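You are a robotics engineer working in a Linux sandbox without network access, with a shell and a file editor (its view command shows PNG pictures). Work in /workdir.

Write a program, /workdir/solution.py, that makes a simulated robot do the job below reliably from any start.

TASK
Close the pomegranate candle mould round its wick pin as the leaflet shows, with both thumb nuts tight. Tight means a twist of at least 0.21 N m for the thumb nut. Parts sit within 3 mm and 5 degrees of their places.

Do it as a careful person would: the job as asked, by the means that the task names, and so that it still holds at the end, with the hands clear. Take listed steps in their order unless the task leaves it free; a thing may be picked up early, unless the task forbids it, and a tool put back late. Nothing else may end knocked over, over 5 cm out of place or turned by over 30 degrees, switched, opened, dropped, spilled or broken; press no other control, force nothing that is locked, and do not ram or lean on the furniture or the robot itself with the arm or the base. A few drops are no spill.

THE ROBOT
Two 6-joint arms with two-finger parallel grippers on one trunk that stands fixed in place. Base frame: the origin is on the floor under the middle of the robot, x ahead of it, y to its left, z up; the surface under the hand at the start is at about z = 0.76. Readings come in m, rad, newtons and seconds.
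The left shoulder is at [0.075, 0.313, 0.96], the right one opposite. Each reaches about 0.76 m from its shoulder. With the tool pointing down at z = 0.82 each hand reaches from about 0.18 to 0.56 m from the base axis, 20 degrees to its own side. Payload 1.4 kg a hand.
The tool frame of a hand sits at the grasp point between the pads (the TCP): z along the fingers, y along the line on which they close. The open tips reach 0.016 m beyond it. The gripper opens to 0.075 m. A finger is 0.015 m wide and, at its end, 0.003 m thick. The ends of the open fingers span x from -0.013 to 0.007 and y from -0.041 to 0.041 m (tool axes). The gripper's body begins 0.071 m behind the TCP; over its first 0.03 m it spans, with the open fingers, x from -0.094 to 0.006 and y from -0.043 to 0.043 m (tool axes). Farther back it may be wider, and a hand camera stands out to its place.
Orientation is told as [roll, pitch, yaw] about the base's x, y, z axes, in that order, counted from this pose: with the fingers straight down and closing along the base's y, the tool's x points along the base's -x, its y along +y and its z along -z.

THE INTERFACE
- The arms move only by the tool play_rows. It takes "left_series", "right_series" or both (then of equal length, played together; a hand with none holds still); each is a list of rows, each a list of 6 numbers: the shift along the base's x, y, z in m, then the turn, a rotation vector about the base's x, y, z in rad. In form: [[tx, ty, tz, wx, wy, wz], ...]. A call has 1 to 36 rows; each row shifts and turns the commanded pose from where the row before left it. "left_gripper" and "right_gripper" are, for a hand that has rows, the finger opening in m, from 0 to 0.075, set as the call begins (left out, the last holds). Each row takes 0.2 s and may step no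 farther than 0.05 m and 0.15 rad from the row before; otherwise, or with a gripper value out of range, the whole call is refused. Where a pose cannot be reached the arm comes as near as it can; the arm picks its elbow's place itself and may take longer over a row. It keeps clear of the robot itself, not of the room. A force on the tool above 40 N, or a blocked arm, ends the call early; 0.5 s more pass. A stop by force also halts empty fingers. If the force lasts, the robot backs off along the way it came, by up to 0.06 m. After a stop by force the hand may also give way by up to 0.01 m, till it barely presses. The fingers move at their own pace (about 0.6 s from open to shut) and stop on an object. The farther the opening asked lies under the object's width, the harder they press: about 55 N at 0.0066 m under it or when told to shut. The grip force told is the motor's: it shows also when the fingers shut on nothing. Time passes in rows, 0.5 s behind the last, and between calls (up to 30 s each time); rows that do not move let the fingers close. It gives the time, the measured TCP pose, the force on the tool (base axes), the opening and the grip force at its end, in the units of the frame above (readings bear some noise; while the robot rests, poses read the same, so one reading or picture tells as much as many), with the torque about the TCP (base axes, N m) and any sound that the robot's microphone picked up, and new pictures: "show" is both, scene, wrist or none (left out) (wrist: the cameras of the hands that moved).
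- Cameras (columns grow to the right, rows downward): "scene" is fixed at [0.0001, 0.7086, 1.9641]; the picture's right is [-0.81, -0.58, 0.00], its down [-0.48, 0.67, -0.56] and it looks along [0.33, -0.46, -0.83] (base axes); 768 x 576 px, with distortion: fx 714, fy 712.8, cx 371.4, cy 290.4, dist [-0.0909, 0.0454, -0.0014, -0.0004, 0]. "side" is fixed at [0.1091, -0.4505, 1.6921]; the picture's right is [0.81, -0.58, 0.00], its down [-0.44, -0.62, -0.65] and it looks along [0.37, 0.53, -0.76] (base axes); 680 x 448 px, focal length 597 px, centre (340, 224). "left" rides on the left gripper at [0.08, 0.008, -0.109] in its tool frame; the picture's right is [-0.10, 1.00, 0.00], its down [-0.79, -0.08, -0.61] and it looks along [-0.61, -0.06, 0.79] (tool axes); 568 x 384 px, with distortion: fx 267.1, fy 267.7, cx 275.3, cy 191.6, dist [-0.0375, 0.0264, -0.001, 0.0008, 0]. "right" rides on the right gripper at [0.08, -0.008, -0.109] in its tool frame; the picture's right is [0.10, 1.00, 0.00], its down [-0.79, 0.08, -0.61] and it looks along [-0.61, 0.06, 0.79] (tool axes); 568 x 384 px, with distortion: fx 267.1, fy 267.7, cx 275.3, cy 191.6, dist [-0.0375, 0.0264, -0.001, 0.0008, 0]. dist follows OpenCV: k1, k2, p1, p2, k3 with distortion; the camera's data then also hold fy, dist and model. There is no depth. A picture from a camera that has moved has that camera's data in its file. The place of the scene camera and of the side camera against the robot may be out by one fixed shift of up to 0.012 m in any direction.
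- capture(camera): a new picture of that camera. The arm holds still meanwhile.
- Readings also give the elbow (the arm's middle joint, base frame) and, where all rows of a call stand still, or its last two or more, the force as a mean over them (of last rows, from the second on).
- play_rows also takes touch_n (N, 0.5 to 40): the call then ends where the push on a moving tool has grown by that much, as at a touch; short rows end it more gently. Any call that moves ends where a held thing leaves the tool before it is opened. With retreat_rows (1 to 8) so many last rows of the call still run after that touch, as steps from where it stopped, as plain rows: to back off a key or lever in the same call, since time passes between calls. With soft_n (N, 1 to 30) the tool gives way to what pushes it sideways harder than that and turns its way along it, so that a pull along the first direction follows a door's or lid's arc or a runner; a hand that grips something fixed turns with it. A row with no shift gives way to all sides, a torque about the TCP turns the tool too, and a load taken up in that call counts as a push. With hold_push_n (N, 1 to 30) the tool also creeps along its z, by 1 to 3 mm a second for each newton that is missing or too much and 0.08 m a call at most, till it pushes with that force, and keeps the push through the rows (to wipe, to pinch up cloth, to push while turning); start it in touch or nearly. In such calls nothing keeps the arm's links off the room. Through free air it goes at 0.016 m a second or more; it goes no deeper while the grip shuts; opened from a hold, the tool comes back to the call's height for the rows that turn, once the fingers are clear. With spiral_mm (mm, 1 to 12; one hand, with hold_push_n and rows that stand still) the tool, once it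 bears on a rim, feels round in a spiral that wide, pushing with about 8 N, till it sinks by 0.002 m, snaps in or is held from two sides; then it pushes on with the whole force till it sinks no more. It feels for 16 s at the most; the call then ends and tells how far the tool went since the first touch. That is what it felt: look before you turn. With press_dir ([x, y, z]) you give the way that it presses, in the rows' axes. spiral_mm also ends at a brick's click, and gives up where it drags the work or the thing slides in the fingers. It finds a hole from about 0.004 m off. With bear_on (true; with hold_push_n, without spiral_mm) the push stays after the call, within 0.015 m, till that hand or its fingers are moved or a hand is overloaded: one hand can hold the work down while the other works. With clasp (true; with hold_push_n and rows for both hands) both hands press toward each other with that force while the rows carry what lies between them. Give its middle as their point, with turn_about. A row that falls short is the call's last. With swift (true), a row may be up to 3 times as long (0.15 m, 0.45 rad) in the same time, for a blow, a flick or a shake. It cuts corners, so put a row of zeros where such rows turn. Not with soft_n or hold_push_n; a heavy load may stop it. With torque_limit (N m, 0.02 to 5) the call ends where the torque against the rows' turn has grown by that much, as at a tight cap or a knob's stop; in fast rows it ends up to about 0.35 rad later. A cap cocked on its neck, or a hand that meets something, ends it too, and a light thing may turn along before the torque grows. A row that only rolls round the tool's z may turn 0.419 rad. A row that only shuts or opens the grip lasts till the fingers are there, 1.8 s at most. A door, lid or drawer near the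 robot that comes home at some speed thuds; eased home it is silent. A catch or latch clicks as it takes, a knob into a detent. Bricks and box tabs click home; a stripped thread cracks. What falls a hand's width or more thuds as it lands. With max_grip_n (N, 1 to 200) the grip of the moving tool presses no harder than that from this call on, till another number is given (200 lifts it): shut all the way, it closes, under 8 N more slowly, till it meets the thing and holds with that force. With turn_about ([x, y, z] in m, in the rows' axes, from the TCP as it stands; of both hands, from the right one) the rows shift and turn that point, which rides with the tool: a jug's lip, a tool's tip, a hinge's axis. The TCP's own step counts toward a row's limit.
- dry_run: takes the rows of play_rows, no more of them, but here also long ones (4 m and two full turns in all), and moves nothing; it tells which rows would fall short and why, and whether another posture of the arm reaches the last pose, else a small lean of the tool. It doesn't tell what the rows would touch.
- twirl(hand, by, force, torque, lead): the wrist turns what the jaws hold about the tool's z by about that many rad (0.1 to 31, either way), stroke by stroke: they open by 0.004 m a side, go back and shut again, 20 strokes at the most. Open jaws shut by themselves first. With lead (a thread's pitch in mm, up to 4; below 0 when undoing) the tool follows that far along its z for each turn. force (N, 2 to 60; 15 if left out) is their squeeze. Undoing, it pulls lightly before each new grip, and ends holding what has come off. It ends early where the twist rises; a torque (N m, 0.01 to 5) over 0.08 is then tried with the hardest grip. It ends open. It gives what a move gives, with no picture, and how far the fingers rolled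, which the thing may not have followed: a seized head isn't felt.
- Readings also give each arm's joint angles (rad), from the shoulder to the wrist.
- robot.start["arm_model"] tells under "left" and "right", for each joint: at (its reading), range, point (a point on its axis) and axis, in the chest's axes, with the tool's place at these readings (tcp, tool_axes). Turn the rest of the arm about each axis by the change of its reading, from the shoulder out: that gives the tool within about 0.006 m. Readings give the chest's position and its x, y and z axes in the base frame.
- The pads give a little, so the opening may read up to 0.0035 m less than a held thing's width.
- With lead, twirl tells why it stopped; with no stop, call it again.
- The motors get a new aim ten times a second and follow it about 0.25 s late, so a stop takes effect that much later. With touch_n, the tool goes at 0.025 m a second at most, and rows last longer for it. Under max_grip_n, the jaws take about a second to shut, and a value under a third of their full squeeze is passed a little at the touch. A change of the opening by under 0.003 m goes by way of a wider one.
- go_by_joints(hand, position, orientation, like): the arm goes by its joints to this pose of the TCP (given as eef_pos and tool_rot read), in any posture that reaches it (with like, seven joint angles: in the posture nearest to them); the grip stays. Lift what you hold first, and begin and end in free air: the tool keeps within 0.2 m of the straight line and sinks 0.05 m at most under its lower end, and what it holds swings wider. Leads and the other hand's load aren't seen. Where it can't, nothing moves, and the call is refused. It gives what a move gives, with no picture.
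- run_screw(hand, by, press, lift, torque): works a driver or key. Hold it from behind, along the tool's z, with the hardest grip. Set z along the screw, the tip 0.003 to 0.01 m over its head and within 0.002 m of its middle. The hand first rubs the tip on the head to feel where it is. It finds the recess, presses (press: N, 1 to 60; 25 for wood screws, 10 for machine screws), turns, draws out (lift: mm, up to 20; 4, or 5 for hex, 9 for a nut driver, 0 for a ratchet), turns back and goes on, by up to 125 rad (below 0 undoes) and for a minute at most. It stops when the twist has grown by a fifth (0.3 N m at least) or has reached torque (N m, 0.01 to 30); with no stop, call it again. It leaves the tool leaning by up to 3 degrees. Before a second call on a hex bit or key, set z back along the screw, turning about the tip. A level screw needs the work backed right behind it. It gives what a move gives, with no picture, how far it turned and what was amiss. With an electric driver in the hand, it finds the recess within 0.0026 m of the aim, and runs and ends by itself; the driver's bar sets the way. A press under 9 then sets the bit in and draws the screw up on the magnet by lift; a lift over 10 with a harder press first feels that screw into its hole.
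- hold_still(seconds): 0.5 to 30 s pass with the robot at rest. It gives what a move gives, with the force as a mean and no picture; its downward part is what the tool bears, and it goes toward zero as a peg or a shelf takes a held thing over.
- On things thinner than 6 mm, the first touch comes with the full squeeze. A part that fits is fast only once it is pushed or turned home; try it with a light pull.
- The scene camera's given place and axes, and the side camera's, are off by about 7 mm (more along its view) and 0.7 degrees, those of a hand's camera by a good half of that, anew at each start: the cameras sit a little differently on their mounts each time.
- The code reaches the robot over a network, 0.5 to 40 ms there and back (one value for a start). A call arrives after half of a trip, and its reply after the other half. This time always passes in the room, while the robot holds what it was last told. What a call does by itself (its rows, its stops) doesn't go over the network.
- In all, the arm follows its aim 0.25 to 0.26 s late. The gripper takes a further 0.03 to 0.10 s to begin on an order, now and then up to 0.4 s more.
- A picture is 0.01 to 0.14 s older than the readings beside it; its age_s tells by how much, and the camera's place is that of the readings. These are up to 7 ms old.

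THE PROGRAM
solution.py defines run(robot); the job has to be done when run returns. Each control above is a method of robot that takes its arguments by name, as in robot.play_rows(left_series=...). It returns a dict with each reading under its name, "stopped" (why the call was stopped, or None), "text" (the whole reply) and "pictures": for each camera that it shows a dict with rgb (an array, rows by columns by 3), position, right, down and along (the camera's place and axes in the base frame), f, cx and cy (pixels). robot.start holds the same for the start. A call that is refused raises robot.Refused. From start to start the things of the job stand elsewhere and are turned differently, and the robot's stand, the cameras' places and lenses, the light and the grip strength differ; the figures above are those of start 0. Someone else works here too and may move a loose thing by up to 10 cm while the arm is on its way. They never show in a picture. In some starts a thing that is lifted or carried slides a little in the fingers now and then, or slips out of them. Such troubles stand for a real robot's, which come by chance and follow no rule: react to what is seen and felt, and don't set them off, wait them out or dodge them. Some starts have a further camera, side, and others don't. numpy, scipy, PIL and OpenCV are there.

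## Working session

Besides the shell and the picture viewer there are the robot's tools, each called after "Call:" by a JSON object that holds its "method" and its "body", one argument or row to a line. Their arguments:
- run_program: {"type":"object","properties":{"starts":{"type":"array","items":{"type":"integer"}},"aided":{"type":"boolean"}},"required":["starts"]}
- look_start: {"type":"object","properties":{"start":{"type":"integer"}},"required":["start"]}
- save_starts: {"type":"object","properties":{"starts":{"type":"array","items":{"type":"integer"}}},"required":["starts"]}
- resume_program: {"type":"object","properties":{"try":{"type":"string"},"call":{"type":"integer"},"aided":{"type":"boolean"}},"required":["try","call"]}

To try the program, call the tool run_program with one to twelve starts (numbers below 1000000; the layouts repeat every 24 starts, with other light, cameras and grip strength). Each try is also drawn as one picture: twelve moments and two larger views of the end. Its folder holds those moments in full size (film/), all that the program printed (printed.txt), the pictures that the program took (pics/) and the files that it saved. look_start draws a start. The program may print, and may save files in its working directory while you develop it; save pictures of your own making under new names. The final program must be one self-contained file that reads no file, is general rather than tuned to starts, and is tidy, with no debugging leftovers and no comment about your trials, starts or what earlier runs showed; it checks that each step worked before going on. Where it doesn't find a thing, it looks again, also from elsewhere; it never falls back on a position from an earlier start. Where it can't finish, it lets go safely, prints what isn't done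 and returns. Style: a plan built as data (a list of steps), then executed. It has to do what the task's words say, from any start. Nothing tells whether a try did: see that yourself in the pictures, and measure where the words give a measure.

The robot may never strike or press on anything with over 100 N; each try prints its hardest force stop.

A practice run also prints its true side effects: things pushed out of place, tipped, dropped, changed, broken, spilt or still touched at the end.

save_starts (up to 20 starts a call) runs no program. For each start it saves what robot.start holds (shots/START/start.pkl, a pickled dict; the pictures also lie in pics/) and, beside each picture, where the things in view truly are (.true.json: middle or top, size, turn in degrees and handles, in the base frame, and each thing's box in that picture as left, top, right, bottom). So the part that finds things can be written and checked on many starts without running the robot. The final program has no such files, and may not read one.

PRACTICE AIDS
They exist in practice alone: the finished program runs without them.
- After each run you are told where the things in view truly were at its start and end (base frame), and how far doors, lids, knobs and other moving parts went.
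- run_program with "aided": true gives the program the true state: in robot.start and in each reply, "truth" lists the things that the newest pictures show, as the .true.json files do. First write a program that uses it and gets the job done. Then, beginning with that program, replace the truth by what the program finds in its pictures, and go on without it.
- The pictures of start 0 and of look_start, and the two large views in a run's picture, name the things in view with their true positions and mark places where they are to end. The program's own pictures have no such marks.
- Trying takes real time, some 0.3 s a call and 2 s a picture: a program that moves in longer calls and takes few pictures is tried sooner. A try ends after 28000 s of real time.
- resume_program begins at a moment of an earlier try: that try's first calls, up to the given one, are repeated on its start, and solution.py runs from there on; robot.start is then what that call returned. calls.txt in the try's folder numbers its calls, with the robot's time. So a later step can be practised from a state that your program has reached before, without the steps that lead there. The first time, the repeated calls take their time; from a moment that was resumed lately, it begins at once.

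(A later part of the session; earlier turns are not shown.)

```bash
cd /workdir; cat src/50_belief.py src/60_scene.py
```

```text
# ---------------------------------------------------------------- what is known

FIT_NOISE = np.diag(spread(0.2, 0.15) ** 2)


class Thing:
    """A part. Its place is its pose on the base that it stands on, or in the room; None while it isn't found."""

    def __init__(self, shape):
        self.shape, self.name = shape, shape.name
        self.base = self.place = self.last_at = None

    @property
    def pose(self):
        if self.base is None:
            return self.place
        return None if self.base.pose is None else self.base.pose @ self.place

    def nudge(self, step):
        if self.place is not None:
            self.place = nudged(self.place, step)

    def lose(self, point):
        self.base, self.place, self.last_at = None, None, point


class Belief:
    """A Kalman filter over the arms' hidden errors and the things' places."""

    def __init__(self):
        self.slots, self.cov = {}, np.zeros((0, 0))

    def reset(self, owner, doubt):
        if owner not in self.slots:
            self.slots[owner] = len(self.cov) + np.arange(len(doubt))
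            self.cov = np.pad(self.cov, (0, len(doubt)))
        slot = self.slots[owner]
        self.cov[slot], self.cov[:, slot] = 0, 0
        self.loosen(owner, doubt)

    def loosen(self, owner, doubt):
        self.cov[self.slots[owner], self.slots[owner]] += np.square(doubt)

    def put(self, thing, place, doubt, base=None):
        thing.base, thing.place = base, place
        self.reset(thing, doubt)

    def forget_posture(self, arm):
        """The part of an arm's error that goes with its posture fades as it moves on."""
        kept = np.exp(-norm(arm.joints - arm.seen_from))
        slot = self.slots[arm][-6:]
        self.cov[slot] *= kept
        self.cov[:, slot] *= kept
        self.cov[slot, slot] += (1 - kept ** 2) * WANDER ** 2
        arm.errors[-6:] *= kept
        arm.seen_from = arm.joints

    def expect(self, arm, thing):
        """The thing's pose in the hand's camera, how that changes with the state, and its covariance."""
        def in_camera(errors):
            return inv(arm.fingers(None, errors) @ arm.lens) @ thing.pose
        T, H = in_camera(arm.errors), np.zeros((6, len(self.cov)))
        for column, step in zip(self.slots[arm], 1e-5 * np.eye(len(arm.errors))):
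            H[:, column] = step_between(T, in_camera(arm.errors + step)) / 1e-5
        H[:, self.slots[thing]] = np.eye(6)
        if thing.base:
            H[:, self.slots[thing.base]] = adjoint(inv(thing.place))
        return T, H, H @ self.cov @ H.T

    def surprise(self, arm, thing, fit):
        """How many standard deviations the fit lies from what was expected."""
        T, _, cov = self.expect(arm, thing)
        miss = step_between(fit.pose, T)
        return np.sqrt(abs(miss @ np.linalg.solve(np.eye(6) + fit.info @ (cov + FIT_NOISE), fit.info) @ miss))

    def correct(self, arm, thing, fit):
        info = np.linalg.solve(np.eye(6) + fit.info @ FIT_NOISE, fit.info)
        total = np.zeros(len(self.cov))
        for _ in range(3):
            T, H, cov = self.expect(arm, thing)
            gain = self.cov @ H.T @ np.linalg.solve(np.eye(6) + info @ cov, info)
            step = gain @ (H @ total - step_between(fit.pose, T)) - total
            total += step
            for owner, slot in self.slots.items():
                owner.nudge(step[slot])
        self.cov -= gain @ H @ self.cov
        self.cov = (self.cov + self.cov.T) / 2


# ---------------------------------------------------------------- finding the parts

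NEAREST, FARTHEST, WIDEST = 0.15, 0.82, 0.6  # of the work area
LEAFLET_AT = 0.74  # what is printed on the leaflet seems to lie beyond this
MIDDLE_SPOTS = [(0.45, 0.0), (0.45, 0.14), (0.45, -0.14), (0.58, 0.0), (0.33, 0.0)]
SURVEY_SPOTS = [(0.53, 0.27), (0.56, -0.27), (0.63, -0.08), (0.63, -0.42), (0.63, 0.15), (0.63, 0.4), (0.4, -0.35), (0.4, 0.35),
                (0.45, -0.1), (0.45, 0.1), (0.3, -0.1), (0.3, 0.15)]
PLATE_VIEWS = [(0.22, 0, 0.15), (0.2, -0.9, 0.1), (0.2, 0.9, 0.1), (0.22, 0.4, 0.45), (0.18, -0.4, 0)]  # distance, swing, pitch
CLOSE_VIEWS = [(0, 0.1, 0.72, 0.12), (0.7, 0.5, 0.62, 0.12), (-0.7, 0.5, 0.5, 0)]  # swing, pitch, match and lead needed
PUSHED = spread((4, 4, 0), (0, 0, 3))
IN_HOLDER, PIN_DEPTH, PIN_PLAY = shift(z=4 * MM), 10 * MM, spread(0.4, (3, 3, 1))
PIN_LEANS = np.mgrid[-26:27, -26:27].reshape(2, -1).T * 0.25 * DEG
PATCH_AREAS = {"pink": 0.122 * 0.058, "yellow": 0.028 ** 2}


def in_work_area(point, farthest=LEAFLET_AT):
    return NEAREST < point[0] < farthest and abs(point[1]) < WIDEST


class Scene:
    """The arms and the parts, and the looking that keeps track of them."""

    def __init__(self, robot):
        self.arms = self.left, self.right = Arm(robot, "left"), Arm(robot, "right")
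        self.things = [Thing(shape) for shape in (PLATE, LOWER, UPPER, HOLDER, PIN, NUT, NUT)]
        self.plate, self.lower, self.upper, self.holder, self.pin, *self.nuts = self.things
        self.belief, self.searches = Belief(), Counter()
        for arm in self.arms:
            self.belief.reset(arm, ARM_SPREAD)

    def park(self, *arms):
        for arm in arms or self.arms:
            out_of_the_way = hand_pose((0.28, 0.42 * np.sign(arm.shoulder[1]), 1.0), 0, 0)
            if norm(arm.fingers()[:3, 3] - out_of_the_way[:3, 3]) > 0.05:
                arm.travel(out_of_the_way)

    def make_room_for(self, arm):
        self.park(*(other for other in self.arms if other is not arm))

    def arm_for(self, point):
        """The free arm on that side, or near the middle the one that is there already."""
        def rank(arm):
            return bool(arm.load), norm(arm.shoulder - point) + 0.4 * norm(arm.fingers()[:3, 3] - point)
        return min(self.arms, key=rank)

    def aim_camera(self, arm, point, distance, swing=0.0, pitch=0.1):
        self.make_room_for(arm)
        arm.travel(arm.outlook(point, distance, swing, pitch))

    def look(self, arm):
        view = arm.look()
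        self.belief.forget_posture(arm)
        if arm.load:
            self.measure_load(arm, view)
        return view

    def measure_load(self, arm, view):
        """Sees how the load sits in the fingers, which let it slide along their pads but hardly across them."""
        lever = adjoint(arm.as_grasped)
        prior = lever.T @ stiffness((2, 0.5, 2), (0.7, 2, 0.7)) @ lever
        def fit_from(start):
            return view.fit(arm.load.shape, inv(arm.lens) @ start, prior, 8)
        def merit(fit):
            return (fit.match - 0.35) * fit.seen
        fit = fit_from(arm.as_grasped)
        if fit.match < max(arm.load_match - 0.15, GOOD_MATCH):
            slides = product((0, -4, 4), (0, 4, 8, 12), (0, -5, 5))
            starts = [shift(x * MM, 0, z * MM) @ turn(y=y * DEG) @ arm.in_hand for x, z, y in slides]
            other = fit_from(arm.lens @ max(map(fit_from, starts), key=merit).pose)
            if other.match > max(fit.match + 0.1, 0.55) and merit(other) > merit(fit):
                fit, arm.as_grasped = other, arm.lens @ other.pose
        if fit.match > GOOD_MATCH:
            arm.in_hand, arm.load_match = arm.lens @ fit.pose, fit.match
        arm.doubtful = arm.doubtful or arm.load.shape is NUT and fit.match < GOOD_MATCH
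        arm.load.place = arm.fingers() @ arm.in_hand

    def screened(self, thing):
        """The thing's shape, with the other things as what may hide it."""
        screens = []
        for other in self.things:
            if other.base is thing or other is not thing and other.pose is not None and thing.pose is not None:
                T = other.place if other.base is thing else inv(thing.pose) @ other.pose
                screens += [(T, ends) for ends in other.shape.boxes if norm(T[:3, 3]) < 0.2]
        return replace(thing.shape, screens=screens)

    def track(self, arm, view, thing):
        """Corrects the belief by this view of the thing, if it shows about where it is expected."""
        if thing.pose is None:
            return False
        shape = self.screened(thing)
        T, _, cov = self.belief.expect(arm, thing)
        prior = inv(4 * cov + np.diag(spread(1, 0.7) ** 2))
        fits = [view.fit(shape, start, prior, 6) for start in (T, view.slide(shape, T)[1])]
        fits = [view.fit(shape, fit.pose, prior / 4, 2) for fit in fits if fit.match]
        for fit in sorted(fits, key=lambda fit: -fit.match * fit.seen ** 0.2):
            if thing.base is None and fit.match > SURE_MATCH and fit.seen > 0.25 and self.belief.surprise(arm, thing, fit) > 6:
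                self.belief.loosen(thing, PUSHED)
            if fit.match > GOOD_MATCH and fit.seen > 0.1 and self.belief.surprise(arm, thing, fit) < 7:
                self.belief.correct(arm, thing, fit)
                return True
        return False

    def observe(self, arm, *things):
        """Takes a picture, and gives those of the things that it shows in their places."""
        view = self.look(arm)
        return [thing for thing in things if self.track(arm, view, thing)]

    def confirm(self, thing, needed=2):
        """Whether so many views from different sides show the thing in its place; if not, it counts as lost."""
        point = thing.shape.middle(thing.pose)
        bases = self.mould() if thing.base else []
        arm, views = self.arm_for(point), 0
        for swing in (0.6, -0.6, 0, 1.1, -1.1):
            self.aim_camera(arm, point, 0.17, swing)
            views += thing in self.observe(arm, *(base for base in bases if base is not thing), thing)
            if views == needed:
                return True
        thing.lose(point)
        return False

    def pin_stands(self, base, place):
        """Whether views from four sides show the pin standing at this place on the base; they also tell how it leans."""
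        point = apply(base.pose @ place, (0, 0, 0.06))
        arm, scores = self.arm_for(point), []
        for swing in (1.1, 0.4, -0.4, -1.1):
            self.aim_camera(arm, point, 0.17, swing)
            view = self.look(arm)
            if any([self.track(arm, view, part) for part in (self.mould() if base is self.plate else [base])]):
                scores.append(view.standing_pin(self.belief.expect(arm, base)[0] @ place, PIN_LEANS))
        if len(scores) < 3:
            base.lose(point)
            raise Setback(f"the {base.name} isn't where it was")
        score = np.mean(scores, 0)
        x, y = PIN_LEANS[score.argmax()]
        self.belief.put(self.pin, place @ turn(x=-y, y=x), PIN_PLAY, base)
        if score.max() < PIN_SHOWS:
            self.pin.lose(point)
        return self.pin.place is not None

    def mould(self):
        """What shows of the mould: the plate, and the topmost half on it."""
        return [self.plate] + [half for half in (self.lower, self.upper) if half.base is self.plate][-1:]

    def adopt(self, arm, view, thing, fit):
        """Takes the fit for the thing's new place."""
        T = view.camera @ fit.pose
        if thing is self.plate:
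            self.belief.put(thing, shift(z=TABLE - T[2, 3]) @ upright(T), spread((30, 30, 0.5), (0.05, 0.05, 10)))
        elif tilt(T) < 15 * DEG:
            self.belief.put(thing, upright(T), spread(20, (3, 3, 1 if thing.shape is NUT else 10)))
        else:
            self.belief.put(thing, T, spread(20, (10, 10, 1)))
        self.belief.correct(arm, thing, fit)

    def spot_plate(self, arm, view):
        """Looks for the plate all over the view: any red spot may be one of its wax drops."""
        places = [view.on_level(pixel, TABLE + PLATE_TOP * MM) for pixel in view.drops[view.free(view.drops)]]
        guesses = [shift(*place) @ spin @ shift(*-drop) for place in places if in_work_area(place) and view.distance(place) < 0.42
                   for drop in PLATE.drops[[0, -1]] for spin in spins(60)]
        fit = view.search(self.screened(self.plate), guesses, 12)
        if fit.match < SURE_MATCH or fit.seen < 0.5:
            return False
        if self.plate.pose is not None and self.belief.surprise(arm, self.plate, fit) < 10:
            self.belief.correct(arm, self.plate, fit)
        else:
            self.adopt(arm, view, self.plate, fit)
        return True

    def find_plate(self, arm):
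        for swing in (0, 0.6, -0.6):
            for spot in MIDDLE_SPOTS:
                self.aim_camera(arm, np.r_[spot, TABLE], 0.26, swing)
                if self.spot_plate(arm, self.look(arm)):
                    return
        raise Setback("the clamp plate is nowhere to be seen")

    def measure_hand(self, arm):
        """Finds the fingers in the hand's camera, if need be before another background."""
        for spot in SURVEY_SPOTS:
            if arm.find_fingers():
                return
            self.aim_camera(arm, np.r_[spot[0] - 0.1, abs(spot[1]) * np.sign(arm.shoulder[1]), TABLE], 0.3)
        raise Setback(f"the {arm.side} camera doesn't show the fingers clearly")

    def calibrate(self, arm):
        """Learns the arm's errors from views of the plate, which lies level on the table."""
        self.find_plate(arm)
        views = 0
        for distance, swing, pitch in PLATE_VIEWS:
            self.aim_camera(arm, apply(self.plate.pose, (0, 0, 0.03)), distance, swing * np.sign(arm.shoulder[1]), pitch)
            view = self.look(arm)
            views += self.spot_plate(arm, view) if not views else self.track(arm, view, self.plate) or self.spot_plate(arm, view)
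        if views < 4:
            raise Setback(f"the {arm.side} camera doesn't show the plate clearly")

    def strange_patches(self, view, colour):
        """Patches of the colour in the work area that no known thing accounts for."""
        known = [apply(inv(view.camera) @ thing.pose, thing.shape.hull) for thing in self.things
                 if thing.pose is not None and thing.shape.colour == colour]
        view.known = view.outline([hull for hull in known if hull[:, 2].min() > 0.02], 5)
        return [place for place in view.patches(colour, PATCH_AREAS[colour]) if in_work_area(place, FARTHEST)]

    def beside_plate(self, place):
        return norm(place[:2] - self.plate.pose[:2, 3]) < 0.13

    def recognise(self, view, place, colour):
        """For each shape of that colour and each way that it may lie: its best fit to the patch, on the table or on the mould.

        A printed nut looks like a tipped one, so as far away as the leaflet only what lies flat counts.
        """
        sight = view.camera[:3, 3] - place
        on_mould = filter(self.beside_plate, (place + sight * rise * MM / sight[2] for rise in (20, 45, 77)))
        spots = [shift(*spot - (0, 0, 13 * MM)) for spot in (place, *on_mould)]
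        fits = {}
        for shape in (shape for shape in (LOWER, UPPER, HOLDER, NUT) if shape.colour == colour):
            every = int(0.25 / shape.hull[:, 0].max())
            for lie in shape.lies:
                fits[shape, lie] = view.search(shape, [spot @ rest for spot in spots for rest in shape.rests(lie, every)])
        _, (lean, _) = max(fits, key=lambda kind: fits[kind].match)
        return fits if in_work_area(place) or lean % 180 == 0 else dict.fromkeys(fits, NO_FIT)

    def inspect(self, point, colour):
        """Close looks at a patch, till it is plain what it is; where that is a missing thing, it is found."""
        arm, votes = self.arm_for(point), Counter()
        for swing, pitch, enough, lead in CLOSE_VIEWS:
            self.aim_camera(arm, point, 0.2 if colour == "pink" else 0.17, swing, pitch)
            view = self.look(arm)
            for part in self.mould() if self.beside_plate(point) else []:
                self.track(arm, view, part)
            place = view.on_level(view.project(apply(inv(view.camera), point)), PATCH_LEVEL)
            near = [other for other in self.strange_patches(view, colour) if norm(other - place) < 0.07]
            if not near:
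                continue
            fits = self.recognise(view, min(near, key=lambda other: norm(other - place)), colour)
            votes.update({kind: fit.match for kind, fit in fits.items()})
            (kind, best), (_, second) = votes.most_common(2)
            all_agree = best > len(CLOSE_VIEWS) * GOOD_MATCH and fits[kind].match > GOOD_MATCH
            if (fits[kind].match > enough or all_agree) and best - second >= lead:
                for thing in [thing for thing in self.things if thing.shape is kind[0] and thing.place is None][:1]:
                    self.adopt(arm, view, thing, fits[kind])
                return

    def survey(self, thing, distance):
        """Views of the table, beginning where the thing last was; each survey looks from another side."""
        swing = (0, 0.7, -0.7)[self.searches[thing] % 3]
        self.searches[thing] += 1
        last = thing.last_at
        for spot in SURVEY_SPOTS if last is None else [last[:2]] + sorted(SURVEY_SPOTS, key=lambda spot: norm(spot - last[:2])):
            point = np.r_[spot, TABLE]
            arm = self.arm_for(point)
            self.aim_camera(arm, point, distance, swing)
            yield self.look(arm)

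    def find_by_colour(self, thing):
        """Looks for the thing, and on the way finds the other missing things that it sees."""
        inspected = []
        for view in self.survey(thing, 0.3):
            for colour in PATCH_AREAS:
                missing = [other for other in self.things if other.shape.colour == colour and other.place is None]
                places = [place for place in self.strange_patches(view, colour) if view.distance(place) < 0.42] if missing else []
                likeliest = [max(self.recognise(view, place, colour).items(), key=lambda item: item[1].match) for place in places]
                for (shape, _), fit in sorted(likeliest, key=lambda item: -item[1].match):
                    point = shape.middle(view.camera @ fit.pose)
                    fresh = all(norm(point - other) > 0.02 for other in inspected)
                    if fresh and fit.match > GOOD_MATCH and any(other.place is None for other in missing):
                        inspected.append(point)
                        self.inspect(point, colour)
            if thing.place is not None:
                return

    def pin_lies(self, T):
        """Whether close views from three sides show the pin lying at about this pose; they also tell its place."""
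        pin, point, views = self.pin, PIN.middle(T), 0
        arm = self.arm_for(point)
        for tried, swing in enumerate((0, 0.8, -0.8, 0.4, -0.4)):
            self.aim_camera(arm, point, 0.21, swing, 0)
            view = self.look(arm)
            rods = [way for rod in view.lying_pins(point) for way in (rod, rod @ END_OVER_END)
                    if norm(PIN.middle(way) - point) < 0.02 and way[:3, 2] @ T[:3, 2] > np.cos(15 * DEG)]
            if rods:
                if not views:
                    self.belief.put(pin, rods[0], spread(8, (5, 5, 0.1)))
                self.belief.correct(arm, pin, view.fit(PIN, inv(view.camera) @ rods[0], stiffness(3, (2, 2, 0.1)), 3))
                views += 1
            if views == 3 or tried - views == 2:
                break
        if views < 3:
            pin.lose(pin.last_at)
        return views == 3

    def rods(self, view):
        """What may be the pin, lying on the table or on the lower half; the plate's own edges don't count."""
        def over_plate(points, reach):
            return (abs(apply(inv(self.plate.pose), points)[..., :2]) < reach).all()
        place = view.on_level(view.size * (0.5, 0.3), TABLE + 7 * MM)
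        rods = [rod for rod in view.lying_pins(place) if not over_plate(apply(rod, PIN.hull), (0.095, 0.065))]
        if self.lower.base is self.plate and self.beside_plate(place):
            top = apply(self.lower.pose, (0, 0, (LOWER_TOP + 1.5) * MM))
            rods += [rod for rod in view.lying_pins(top) if over_plate(PIN.middle(rod), (0.061, 0.032))]
        return [rod for rod in rods if in_work_area(PIN.middle(rod))]

    def find_pin(self):
        """The pin stands in its holder at first; once lost, it may stand there or in the mould, or lie somewhere."""
        pin, last, tried = self.pin, self.pin.last_at, []
        if last is None:
            self.belief.put(pin, IN_HOLDER, PIN_PLAY, self.holder)
            return
        for base, place in [(self.holder, IN_HOLDER)] + [(self.plate, self.pin_seat())] * (self.lower.base is self.plate):
            if norm((base.pose @ place)[:2, 3] - last[:2]) < 0.12 and self.pin_stands(base, place):
                return
            pin.lose(last)
        for view in self.survey(pin, 0.22):
            for rod in self.rods(view):
                if all(norm(PIN.middle(rod) - other) > 0.02 for other in tried):
                    tried.append(PIN.middle(rod))
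                    if self.pin_lies(rod):
                        return

    def pin_seat(self):
        return self.lower.place @ shift(z=CAVITY_FLOOR * MM - PIN_DEPTH)

    def find(self, *things):
        """Looks for those of the things, and of what they stand on, whose place isn't known."""
        for thing in things:
            if thing.base:
                self.find(thing.base)
            elif thing.place is None and thing is self.plate:
                self.find_plate(self.arm_for(thing.last_at))
            elif thing.place is None and thing is self.pin:
                self.find(self.plate, self.holder)
                self.find_pin()
            elif thing.place is None:
                self.find(self.plate)
                self.find_by_colour(thing)
            if thing.pose is None:
                raise Setback(f"the {thing.name} is nowhere to be seen")
```

```bash
cd /workdir; cp final_v9.py solution.py; cat src/70_handling.py src/80_job.py
```

```text
# ---------------------------------------------------------------- handling the parts

REST_SPOTS = [(0.27, -0.06), (0.28, -0.2)]  # bare table between the robot and the work
BODY_FRONT, BODY_TOP = 0.18, 0.87  # of the robot's own base, with room to spare
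LIFT = ((0, 0), (0.06, 0))  # moves that must be possible from a place: a rise and a turn each
REGRASP, MOST_RESTS, MOST_USES = 3.0, 3, 2
SLANTS = (0.12, 0.24, 0.32, 0.38, 0.43)  # a slanted hand reaches farther, but only serves to fetch a thing nearer
# Ways to come at a thing: the hand's slant, the spare opening and a cost.
WAYS_IN = [(0, 17, 0), (0, 9, 1)] + [(side * slant, 17, 2 * REGRASP + 10 * slant) for slant in SLANTS for side in (1, -1)]
# The shut fingers, one above the other, with their tips just behind a rim: the hand's longest reach.
HOOKS = np.array([hand_pose((10 * MM, 0, -3 * MM), 0, lean * DEG) @ turn(z=roll * DEG) @ shift(z=-16 * MM)
                  for lean in range(30, 65, 5) for roll in (90, -90)])
EASY_REACH, MOST_DRAW = 0.56, 0.07  # from the shoulder, and in one go
# Where to feel for a hole, from where it should be.
SEEK = np.array([(0, 0), (2, 0), (-2, 0), (0, 2), (0, -2), (3.5, 0), (-3.5, 0), (2, 2), (-2, 2), (2, -2), (-2, -2)]) * MM


def slanted(grasp, slant):
    """The grasp with one finger ahead of the other, its tips still to both sides of the thing."""
    return grasp @ shift(z=12 * MM) @ turn(x=slant) @ shift(z=-12 * MM)


class Handler(Scene):
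    """Chooses grasps, picks things up and sets them down."""

    def __init__(self, robot):
        super().__init__(robot)
        self.failed_picks = []

    def crowding(self, thing, hands, opening, floor):
        """What it costs that the hand comes near the floor or other things; infinite where it would run into them."""
        points, sizes = hand_body(opening)
        aheads, heights = (hands[:, axis, :3] @ points.T + hands[:, axis, 3:] - sizes for axis in (0, 2))
        low = (np.where(sizes > 0, TABLE + 7 * MM, floor[:, None] + 1 * MM) - heights).max(1)
        gaps = np.where(low < 3 * MM, np.maximum(aheads - BODY_FRONT, heights - BODY_TOP).min(1).clip(0), 0.0)
        for other in self.things:
            if other is not thing and other.pose is not None:
                local = inv(other.pose) @ hands
                near = (norm(local[:, :3, 3], axis=1) < 0.27) & (gaps > 1 * MM)
                body = points @ local[near, :3, :3].swapaxes(1, 2) + local[near, None, :3, 3]
                for ends in other.shape.boxes:
                    gaps[near] = np.minimum(gaps[near], (norm(body - np.clip(body, *ends), axis=2) - sizes).min(1))
        return np.where(gaps > 1 * MM, 3 * np.exp(-gaps / (3 * MM)) + np.maximum(low, 0) / MM, np.inf)

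    def costs(self, thing, places, grasps, moves, spare=12 * MM, slack=0.0):
        """For each arm, place and grasp: how awkward it is to hold the thing there and make the moves."""
        hands = places[:, None] @ grasps
        lowest = (places[:, 2, :3] @ thing.shape.hull.T + places[:, 2, 3:]).min(1)
        floor = np.broadcast_to(lowest[:, None] - slack, hands.shape[:2])
        down, cost = hands[..., 2, 2] < -0.4, np.full((2, *hands.shape[:2]), np.inf)
        cost[:, down] = 2 * (1 + hands[down, 2, 2]) + self.crowding(thing, hands[down], thing.shape.width + spare, floor[down])
        for arm, table in zip(self.arms, cost):
            for rise, spin in moves:
                place, grasp = np.nonzero(np.isfinite(table))
                if len(place):
                    table[place, grasp] += arm.strain(shift(z=rise) @ places[place] @ turn(z=spin) @ grasps[grasp]) / len(moves)
        return cost

    def least_costs(self, thing, place, moves):
        """For each arm and grasp: the cost with the thing at the place, or turned so that it comes to the same."""
        return self.costs(thing, place @ thing.shape.twins, thing.shape.grasps, moves).min(1)

    def load_costs(self, arm, places, moves):
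        """The costs of the places for the load as the arm holds it."""
        return self.costs(arm.load, places, inv(arm.in_hand)[None], moves, slack=4 * MM)[self.arms.index(arm), :, 0]

    def rests(self, thing):
        """Poses on the table in which the thing can be put aside."""
        others = [other.pose[:2, 3] for other in self.things if other is not thing and other.pose is not None]
        spot = max(REST_SPOTS, key=lambda spot: min([0.15] + [norm(spot - other) for other in others]))
        return shift(*spot, TABLE) @ np.vstack([thing.shape.rests(lie, 30) for lie in thing.shape.lies + thing.shape.tips])

    def detours(self, thing, direct):
        """What it costs to go on from each rest, and what each arm and grasp cost when rests may be used."""
        table = np.array([self.least_costs(thing, rest, LIFT) for rest in self.rests(thing)])
        to_go = direct
        for _ in range(MOST_RESTS):
            onward = (table + to_go).min((1, 2)) + REGRASP
            to_go = np.minimum(direct, (table + onward[:, None, None]).min(0))
        return onward, to_go

    def choose_grasp(self, thing, direct):
        """The arm, the grasp, the slant and the opening that begin the easiest way to the goal; None if there is no way."""
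        shape, places = thing.shape, thing.pose @ thing.shape.twins
        picks = np.array([self.costs(thing, places, slanted(shape.grasps, slant), LIFT, spare * MM) + cost
                          for slant, spare, cost in WAYS_IN])
        picks += 20 * norm(shape.grasps[:, :2, 3], axis=1)
        hands = places[:, None] @ shape.grasps
        for failed in self.failed_picks:
            gaps = gap_between(failed, hands)
            picks += 2 * REGRASP * np.exp(-(norm(gaps[..., :3], axis=2) / 0.03) ** 2 - (norm(gaps[..., 3:], axis=2) / 0.5) ** 2)
        total = picks + direct[:, None]
        if total.min() > picks.min() + REGRASP + 1:
            total = picks + self.detours(thing, direct)[1][:, None]
        if np.isinf(total.min()):
            return None
        way, arm, twin, grasp = np.unravel_index(total.argmin(), total.shape)
        slant, spare, _ = WAYS_IN[way]
        return self.arms[arm], shape.twins[twin] @ shape.grasps[grasp], slant, shape.width + spare * MM

    def close_in(self, arm, hand, watched, opening, heights):
        """Brings the open hand down in stages, with a look before each; hand gives its pose so high over the goal."""
        self.make_room_for(arm)
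        self.belief.loosen(watched[0], spread(2, (0, 0, 1)) if watched[0] is self.plate else spread(2, 1))
        arm.travel(hand(heights[0]), opening=opening)
        misses = 0
        for height in heights[1:]:
            misses = 0 if self.observe(arm, *watched) else misses + 1
            if misses > (height < 0.01 and len(watched) > 1):
                watched[0].lose(hand(0)[:3, 3])
                raise Setback(f"the {watched[0].name} isn't where it was")
            if not arm.lower(hand(height), trim=True, pace=0.008):
                raise Setback("the hand met something on its way down")

    def pick(self, thing, arm, grasp, slant, opening):
        """Closes in on the thing, grips it and lifts it."""
        def hand(height):
            return shift(z=height) @ thing.pose @ slanted(grasp, slant)
        self.failed_picks.append(hand(0))
        self.close_in(arm, hand, [thing.base, thing] if thing.base else [thing], opening, (0.065, 0.04, 0.02, 0.007))
        flat = thing is self.pin and thing.base is None
        arm.line(hand(-0.005 if flat else 0), trim=True, pace=0.004)
        arm.grip(0)
        if not arm.holds(thing.shape):
            thing.lose(thing.pose[:3, 3])
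            raise Setback(f"the fingers missed the {thing.name}")
        self.failed_picks.pop()
        x, _, z = (0, 0, 0) if flat else (inv(arm.fingers()) @ hand(0))[:3, 3]
        arm.load, arm.load_match, arm.doubtful, arm.uses, start = thing, SURE_MATCH, bool(slant), 0, hand(0)
        arm.in_hand = arm.as_grasped = shift(x, 0, z) @ inv(grasp)
        arm.droop = 0.01 + 0.12 * abs(slant)
        thing.base, thing.place = None, arm.fingers() @ arm.in_hand
        arm.line(shift(z=0.025) @ start, pace=0.005)
        arm.rise(pace=0.012)
        self.look(arm)

    def draw_near(self, thing):
        """Draws a thing that lies too far off for any grasp toward the arm, with the fingertips."""
        def ledge(back=0.0):
            hull = apply(thing.pose, thing.shape.hull)
            return shift(*hull[:, :2].mean(0), hull[:, 2].max()) @ turn(z=arm.bearing(point)) @ shift(thing.shape.ledge - back)
        point = thing.shape.middle(thing.pose)
        arm = min(self.arms, key=lambda arm: norm(point - arm.shoulder))
        far, costs = norm((point - arm.shoulder)[:2]) - EASY_REACH, np.array([np.inf])
        if far > 0 and thing.shape.ledge:
            hands = ledge() @ HOOKS
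            costs = self.crowding(thing, hands, 0, np.full(len(hands), TABLE)) + arm.strain(hands) + 2 * hands[:, 2, 2]
        if np.isinf(costs.min()):
            thing.lose(point)
            raise Setback(f"no grasp brings the {thing.name} to its place")
        hook = HOOKS[costs.argmin()]
        self.close_in(arm, lambda height: shift(z=height) @ ledge() @ hook, [thing], 0, (0.065, 0.04, 0.02, 0.007))
        arm.line(ledge() @ hook, trim=True, pace=0.004)
        way = [shift(z=-4 * MM) @ ledge(back) @ hook for back in np.linspace(0.01, 0.01 + min(far, MOST_DRAW), 6)]
        thing.lose(way[-1][:3, 3])
        arm.line(*way, pace=0.004)
        arm.rise(pace=0.012)

    def release(self, arm, place=None, doubt=None):
        """Eases off, opens the fingers and lifts them. The load is now at that place on the plate, or has to be looked for."""
        arm.follow([arm.joints])
        thing, arm.load = arm.load, None
        if place is None:
            thing.lose(arm.fingers()[:3, 3])
        else:
            self.belief.put(thing, place, doubt, self.plate)
        arm.grip(thing.shape.width + 12 * MM)
        arm.rise(pace=0.012)

    def put_aside(self, arm, onward=0.0):
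        """Sets the load down on the table, in the rest that is easiest now and from there on; if none suits, just as it hangs."""
        thing = arm.load
        places = self.rests(thing)[:, None] @ thing.shape.twins
        costs = self.load_costs(arm, places.reshape(-1, 4, 4), LIFT).reshape(places.shape[:2])
        costs += np.minimum(onward, 100).reshape(-1, 1)
        hand = places[np.unravel_index(costs.argmin(), costs.shape)] @ inv(arm.in_hand)
        if np.isinf(costs.min()):
            hand = hand_pose(hand[:3, 3], arm.bearing(hand[:3, 3]), 0.1)
            lowest = np.vstack([apply(arm.in_hand, thing.shape.hull), FINGER])
            hand = shift(z=TABLE - apply(hand, lowest)[:, 2].min()) @ hand
        self.make_room_for(arm)
        arm.travel(shift(z=0.04) @ hand)
        for height in np.arange(0.024, -0.012, -0.003):
            if not arm.lower(shift(z=height) @ hand, pace=0.005):
                break
        self.release(arm)

    def holder_of(self, thing):
        return next((arm for arm in self.arms if arm.load is thing), None)

    def lies_at(self, thing, seat, height):
        """Whether the thing is already at the seat, or up to so high over it; it then counts as part of the mould."""
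        self.find(self.plate, thing)
        if thing.base is self.holder or self.holder_of(thing):
            return False
        place = inv(self.plate.pose) @ thing.pose
        gaps = np.array([step_between(seat @ twin, place) for twin in thing.shape.twins])
        there = (abs(gaps - (0, 0, height / 2, 0, 0, 0)) < spread((8, 8, 4 + height / 2 / MM), 8)).all(1).any()
        if there and thing.base is None:
            self.belief.put(thing, place, spread(2, 2), self.plate)
        return there

    def fetch(self, thing, seat, moves):
        """Ends with the thing in a hand that can bring it to the seat; gives that arm, and the seat turned to suit it."""
        for _ in range(2 * MOST_RESTS):
            self.find(self.plate, thing)
            goal = self.plate.pose @ seat
            direct = self.least_costs(thing, goal, moves)
            if not self.holder_of(thing):
                choice = self.choose_grasp(thing, direct)
                if not choice:
                    self.draw_near(thing)
                    continue
                self.pick(thing, *choice)
            arm = self.holder_of(thing)
            costs = self.load_costs(arm, goal @ thing.shape.twins, moves)
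            arm.uses += 1
            if np.isfinite(costs.min()) and arm.uses <= MOST_USES and not arm.doubtful:
                return arm, seat @ thing.shape.twins[costs.argmin()]
            self.put_aside(arm, self.detours(thing, direct)[0])
        raise Setback(f"no grasp brings the {thing.name} to its place")

    def holding_at(self, arm, seat, height, aside=(0, 0)):
        """The hand's pose that has its load so high over the seat."""
        return shift(*aside, height) @ self.plate.pose @ seat @ inv(arm.in_hand)

    def height_over(self, arm, seat):
        return arm.fingers()[2, 3] - self.holding_at(arm, seat, 0)[2, 3]

    def hover(self, arm, seat, entry):
        """Brings the load over the seat, with a look at the mould past it on the way."""
        self.make_room_for(arm)
        over = arm.raised(self.holding_at(arm, seat, 0))
        near = [over @ shift(y=side) for side in (0.06, -0.06)]
        far = [arm.outlook(self.plate.pose[:3, 3] + (0, side, 0.05), 0.22) for side in (0.09, -0.09)]
        for beside in sorted(near, key=arm.strain) + sorted(far, key=arm.strain):
            arm.travel(arm.fingers(np.clip(arm.solve(beside)[0], *arm.limits)))
            if self.observe(arm, *self.mould()):
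                break
        else:
            self.plate.lose(self.plate.pose[:3, 3])
            raise Setback("the mould isn't where it was")
        arm.travel(self.holding_at(arm, seat, entry + 0.035))
        arm.line(self.holding_at(arm, seat, entry + 0.018), trim=True, pace=0.006)

    def touch_down(self, arm, seat, entry, aside, depth):
        """A last look, then down on the seat's entry, and on so much deeper if nothing is in the way."""
        self.observe(arm, *self.mould())
        aside = rot((0, 0, heading(arm.fingers()[:3, 1]) - np.pi / 2))[:2, :2] @ aside
        for height in (0.009, 0.003):
            arm.line(self.holding_at(arm, seat, entry + height, aside), trim=True, pace=0.003)
        arm.line(self.holding_at(arm, seat, entry - depth, aside), pace=0.002)
        return aside

    def insert(self, arm, seat, entry):
        """Finds the way into the seat, which begins so high over it, and lowers the load all the way."""
        self.hover(arm, seat, entry)
        for offset in SEEK:
            self.touch_down(arm, seat, entry, offset, 0.009)
            if self.height_over(arm, seat) < entry - 0.004:
                for depth in (0.002, 0.005, 0.009):
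                    arm.line(self.holding_at(arm, seat, -depth), pace=0.006)
                    if self.height_over(arm, seat) < max(depth / 2, 0.0015):
                        return
            arm.line(self.holding_at(arm, seat, entry + 0.022), pace=0.008)
        raise Setback(f"the {arm.load.name} doesn't go into its place")

    def get_clear(self):
        """Lifts the hands above the parts; one without a load opens first."""
        for arm in self.arms:
            if arm.lacks(arm.fingers()) > 0.01:
                if not arm.load:
                    arm.grip(arm.opening + 12 * MM)
                arm.rise(pace=0.012)

    def withdraw(self):
        for arm in self.arms:
            try:
                if arm.load:
                    self.put_aside(arm)
            finally:
                if arm.load:
                    self.release(arm)
        self.park()


# ---------------------------------------------------------------- the job

Step = namedtuple("Step", "what action details", defaults=[()])
TRIES = 8
LOWER_SEAT, UPPER_SEAT = shift(z=PLATE_TOP * MM), shift(z=(PLATE_TOP + LOWER_TOP) * MM)
NUT_SEATS = [shift(x * MM, 0, (PLATE_TOP + LOWER_TOP + UPPER_TOP) * MM) for x in (STUD_X, -STUD_X)]
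MOST_OFF, MOST_TILT = np.array([5, 5, 3.5]) * MM, 4.0 * DEG  # for the cameras; a part on its studs has less play
ON_STUDS, LET_GO = spread(0.5, (0.3, 0.3, 0.7)), spread((0.5, 0.5, 2.5), 1.5)
SNUG, ENOUGH, TIGHT = 0.2, 0.3, 0.38  # N m; the task asks for 0.21
LEAD, FIRST_TURN = 1.25 * MM, 1.2
MOST_LEANS = np.array([2.7, 2.7, 2.7, 3.0, 3.3, 3.3]) * DEG  # of the pin, as the pushes go on; the task allows 5
PAST_UPRIGHT, PAD_GAP = 1.2 * DEG, 6.5 * MM
PIN_TOP_GRASPS = grasps([(0, 0, 78)], LEANS, 8, [yaw + side for side in (0, np.pi) for yaw in (0, 0.3, -0.3)]) @ shift(x=2 * MM)


def entry_over(seat):
    """How high over its seat a part meets the studs."""
    return STUD_TOP * MM - seat[2, 3]


class Job(Handler):
    """The leaflet's steps. Each checks its own result, and raises a setback if that isn't right."""

    def check(self, thing, seat):
        """Two views have to show the thing at its seat."""
        if not self.confirm(thing):
            raise Setback(f"the {thing.name} isn't where it was put")
        if (abs(thing.place[:3, 3] - seat[:3, 3]) > MOST_OFF).any() or tilt(thing.place) > MOST_TILT:
            raise Setback(f"the {thing.name} isn't all the way in its place")
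        self.belief.put(thing, seat, ON_STUDS, self.plate)

    def seat_half(self, half, seat):
        entry = entry_over(seat)
        if not self.lies_at(half, seat, 0):
            arm, turned = self.fetch(half, seat, ((0, 0), (entry + 0.03, 0)))
            self.insert(arm, turned, entry)
            self.release(arm, turned, LET_GO)
        self.check(half, seat)

    def set_pin(self):
        seat = self.pin_seat()
        if not self.lies_at(self.pin, seat, 0):
            arm, turned = self.fetch(self.pin, seat, ((0, 0), (PIN_DEPTH + 0.04, 0)))
            self.insert(arm, turned, PIN_DEPTH)
            self.release(arm, seat, PIN_PLAY)
        self.right_pin()

    def right_pin(self):
        """The pin is loose in its hole. While it leans too far, a pad eases it a little past upright."""
        def hand(height, stage=0):
            return shift(z=height) @ self.plate.pose @ stages[stage] @ PIN_TOP_GRASPS[grasp]
        self.find(self.plate)
        beyond, back = 2.3 * MM, None
        for most in MOST_LEANS:
            if not self.pin_stands(self.plate, self.pin_seat()):
                raise Setback("the wick pin isn't in the mould")
            if tilt(self.pin.place) < most:
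                print(f"The wick pin stands within {tilt(self.pin.place) / DEG:.1f} degrees of upright.")
                return
            lean = self.pin.place[:2, 2]
            if back is not None:
                beyond = np.clip(beyond + 0.04 * (PAST_UPRIGHT - lean @ back), 1 * MM, 6 * MM)
            back = -unit(lean)
            along = shift(*self.pin_seat()[:3, 3]) @ turn(z=heading(lean) - np.pi / 2)
            stages = np.array([along @ shift(y=y) for y in (norm(lean) * 0.075, -beyond - PAD_GAP, -beyond)])
            costs = self.costs(self.pin, self.plate.pose @ stages, PIN_TOP_GRASPS, LIFT, 2 * PAD_GAP).sum(1)
            costs += 8 * abs(PIN_TOP_GRASPS[:, 0, 1])
            index, grasp = np.unravel_index(costs.argmin(), costs.shape)
            arm = self.arms[index]
            self.close_in(arm, hand, self.mould(), PIN.width + 2 * PAD_GAP, (0.045, 0.025, 0.007))
            arm.line(hand(0), trim=True, pace=0.004)
            arm.line(hand(0, 1), trim=True, pace=0.001)
            arm.line(hand(0, 2), pace=0.003)
            arm.rise(pace=0.012)
        raise Setback("the wick pin keeps leaning")

    def nut_for(self, seat):
        """The nut that is on this stud, or else a loose one, the one in hand first."""
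        def rank(nut):
            studs = [stud for stud in NUT_SEATS if self.lies_at(nut, stud, entry_over(stud))]
            return (0 if studs[0] is seat else 3) if studs else 1 if self.holder_of(nut) else 2
        return min(self.nuts, key=rank)

    def start_nut(self, seat):
        """Sets a nut on the stud and starts its thread."""
        nut, entry = self.nut_for(seat), entry_over(seat)
        if self.lies_at(nut, seat, entry):
            return
        moves = (entry, 0), (entry + 0.03, 0), (entry, -FIRST_TURN / 2), (entry, -FIRST_TURN)
        self.thread(*self.fetch(nut, seat, moves))
        if not (self.confirm(nut, 1) and self.lies_at(nut, seat, entry)):
            raise Setback("the thumb nut didn't stay on its stud")

    def thread(self, arm, seat):
        """Feels for the stud till the thread catches. A nut that may have caught is never lifted: the mould would come along."""
        entry = entry_over(seat)
        self.hover(arm, seat, entry)
        for offset in SEEK[:5]:
            aside, caught = self.touch_down(arm, seat, entry, offset, 0.005), True
            try:
                caught = self.catches_thread(arm, seat, aside)
            finally:
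                if caught and arm.load:
                    self.release(arm, shift(z=entry) @ seat, LET_GO)
            if caught:
                return
            arm.line(self.holding_at(arm, seat, entry + 0.02), pace=0.005)
        arm.doubtful = True
        raise Setback("the thumb nut doesn't catch its thread")

    def catches_thread(self, arm, seat, aside):
        """Turns the nut on its stud, pressing lightly; if it doesn't hold then, turns it back."""
        turned, entry = [seat @ turn(z=-angle) for angle in np.linspace(0, FIRST_TURN, 9)], entry_over(seat)
        arm.line(*(self.holding_at(arm, step, entry - 0.005, aside) for step in turned), torque_limit=SNUG)
        if self.resists_pull(arm):
            return True
        arm.line(*(self.holding_at(arm, step, entry + 0.003, aside) for step in turned[::-1]))
        return False

    @staticmethod
    def resists_pull(arm):
        """Eases off the push, then pulls a little: a nut that has caught its thread holds the hand back."""
        pressed, heights, held = arm.fingers(arm.aim), [arm.fingers()[2, 3]], False
        for rise in (0.008, 0.012, 0.016):
            arm.line(shift(z=rise) @ pressed, pace=0.002)
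            arm.play([STILL] * 3)
            heights.append(arm.fingers()[2, 3])
            held = heights[-1] - heights[1] < 0.6 * (rise - 0.008) and heights[-1] - heights[0] < 0.5 * rise
            if held:
                break
        arm.line(shift(z=0.005) @ pressed, pace=0.003)
        return held

    def choose_stroke(self, nut, seat):
        """The arm that can turn the nut farthest in one go, and its poses on the plate during that stroke."""
        costs = self.costs(nut, self.plate.pose @ seat @ NUT.twins, NUT.grasps, ((0, 0), (0.04, 0)))
        costs[costs > CRAMPED / 2] = np.inf
        for length in (15, 13, 11, 9, 7, 5):
            total = sum(np.roll(costs, back, 1) for back in range(length))
            if np.isfinite(total.min()):
                arm, first, grasp = np.unravel_index(total.argmin(), total.shape)
                return self.arms[arm], seat @ NUT.twins[first - np.arange(length)] @ NUT.grasps[grasp]
        raise Setback("neither hand can turn the thumb nut")

    def tighten(self, seat):
        """Runs the nut down stroke by stroke till it is snug, and then gives it the full twist."""
        def hands(over):
            return shift(z=height + over) @ self.plate.pose @ stroke
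        self.start_nut(seat)
        nut = self.nut_for(seat)
        arm, stroke = self.choose_stroke(nut, seat)
        angle = norm(step_between(stroke[0], stroke[1])[3:]) * (len(stroke) - 1)
        height, opening = max(nut.place[2, 3] - seat[2, 3], 0), NUT.width + 10 * MM
        self.close_in(arm, lambda over: hands(over)[0], [*self.mould(), nut], opening, (0.04, 0.02, 0.008))
        snug, torque = height < 1.5 * MM, 0.0
        for _ in range(int(8 * 2 * np.pi / angle)):
            arm.line(hands(0)[0], trim=True)
            if snug:
                snug, torque = False, self.twist(arm, nut, hands(0))
            else:
                self.grip_nut(arm, nut)
                snug = not arm.line(*hands(0)[1:], torque_limit=SNUG, swing=0.14)
                height = max(height - LEAD * angle / (2 * np.pi), 0)
            arm.grip(opening)
            if torque > ENOUGH:
                break
            here = np.argmin([norm(gap_between(arm.fingers(), hand)[3:]) for hand in hands(0)])
            arm.line(*hands(0)[here::-1], swing=0.14)
        arm.rise(pace=0.012)
        self.belief.put(nut, seat, spread((0.5, 0.5, 4), 1.5), self.plate)
        self.check(nut, seat)
        if torque <= ENOUGH:
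            raise Setback("the thumb nut doesn't get tight")
        print(f"The thumb nut holds against {torque:.2f} N m.")

    @staticmethod
    def grip_nut(arm, nut):
        arm.grip(0)
        if not arm.holds(NUT):
            nut.lose(arm.fingers()[:3, 3])
            raise Setback("the fingers missed the thumb nut")

    def twist(self, arm, nut, hands):
        """Turns in short steps till the nut is tight, and gives the most torque beyond what the empty hand shows."""
        arm.line(hands[1])
        free, most = arm.felt("torque"), 0.0
        self.grip_nut(arm, nut)
        for step in [nudged(a, share * step_between(a, b)) for a, b in zip(hands[1:5], hands[2:]) for share in (1 / 3, 2 / 3, 1)]:
            arm.line(step)
            most = max(most, arm.felt("torque") - free)
            if most > TIGHT:
                break
        return most


def make_plan(job):
    first, second = zip(NUT_SEATS)
    return [
        Step("measure the left hand", job.measure_hand, (job.left,)),
        Step("measure the right hand", job.measure_hand, (job.right,)),
        Step("get the left arm's bearings", job.calibrate, (job.left,)),
        Step("get the right arm's bearings", job.calibrate, (job.right,)),
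        Step("find the parts", job.find, (job.lower, job.pin, job.upper, *job.nuts)),
        Step("put the lower half over the studs", job.seat_half, (job.lower, LOWER_SEAT)),
        Step("stand the wick pin in the lower half", job.set_pin),
        Step("close the mould with the upper half", job.seat_half, (job.upper, UPPER_SEAT)),
        Step("start the first thumb nut", job.start_nut, first),
        Step("start the second thumb nut", job.start_nut, second),
        Step("tighten the first thumb nut", job.tighten, first),
        Step("tighten the second thumb nut", job.tighten, second),
        Step("make sure that the first thumb nut is still tight", job.tighten, first),
        Step("leave the wick pin upright", job.right_pin),
    ]


def carry_out(job, step):
    for _ in range(TRIES):
        try:
            job.get_clear()
            step.action(*step.details)
            return True
        except Setback as why:
            print(f"To {step.what}: {why}.")
    return False


def run(robot):
    job = Job(robot)
    plan = make_plan(job)
    try:
        while plan and carry_out(job, plan[0]):
            plan.pop(0)
    finally:
        last = Step("take the hands away", job.withdraw)
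        undone = "; ".join(step.what for step in plan + ([] if carry_out(job, last) else [last]))
        print(f"Not done: {undone}." if undone else "The mould is closed and both thumb nuts are tight.")
```

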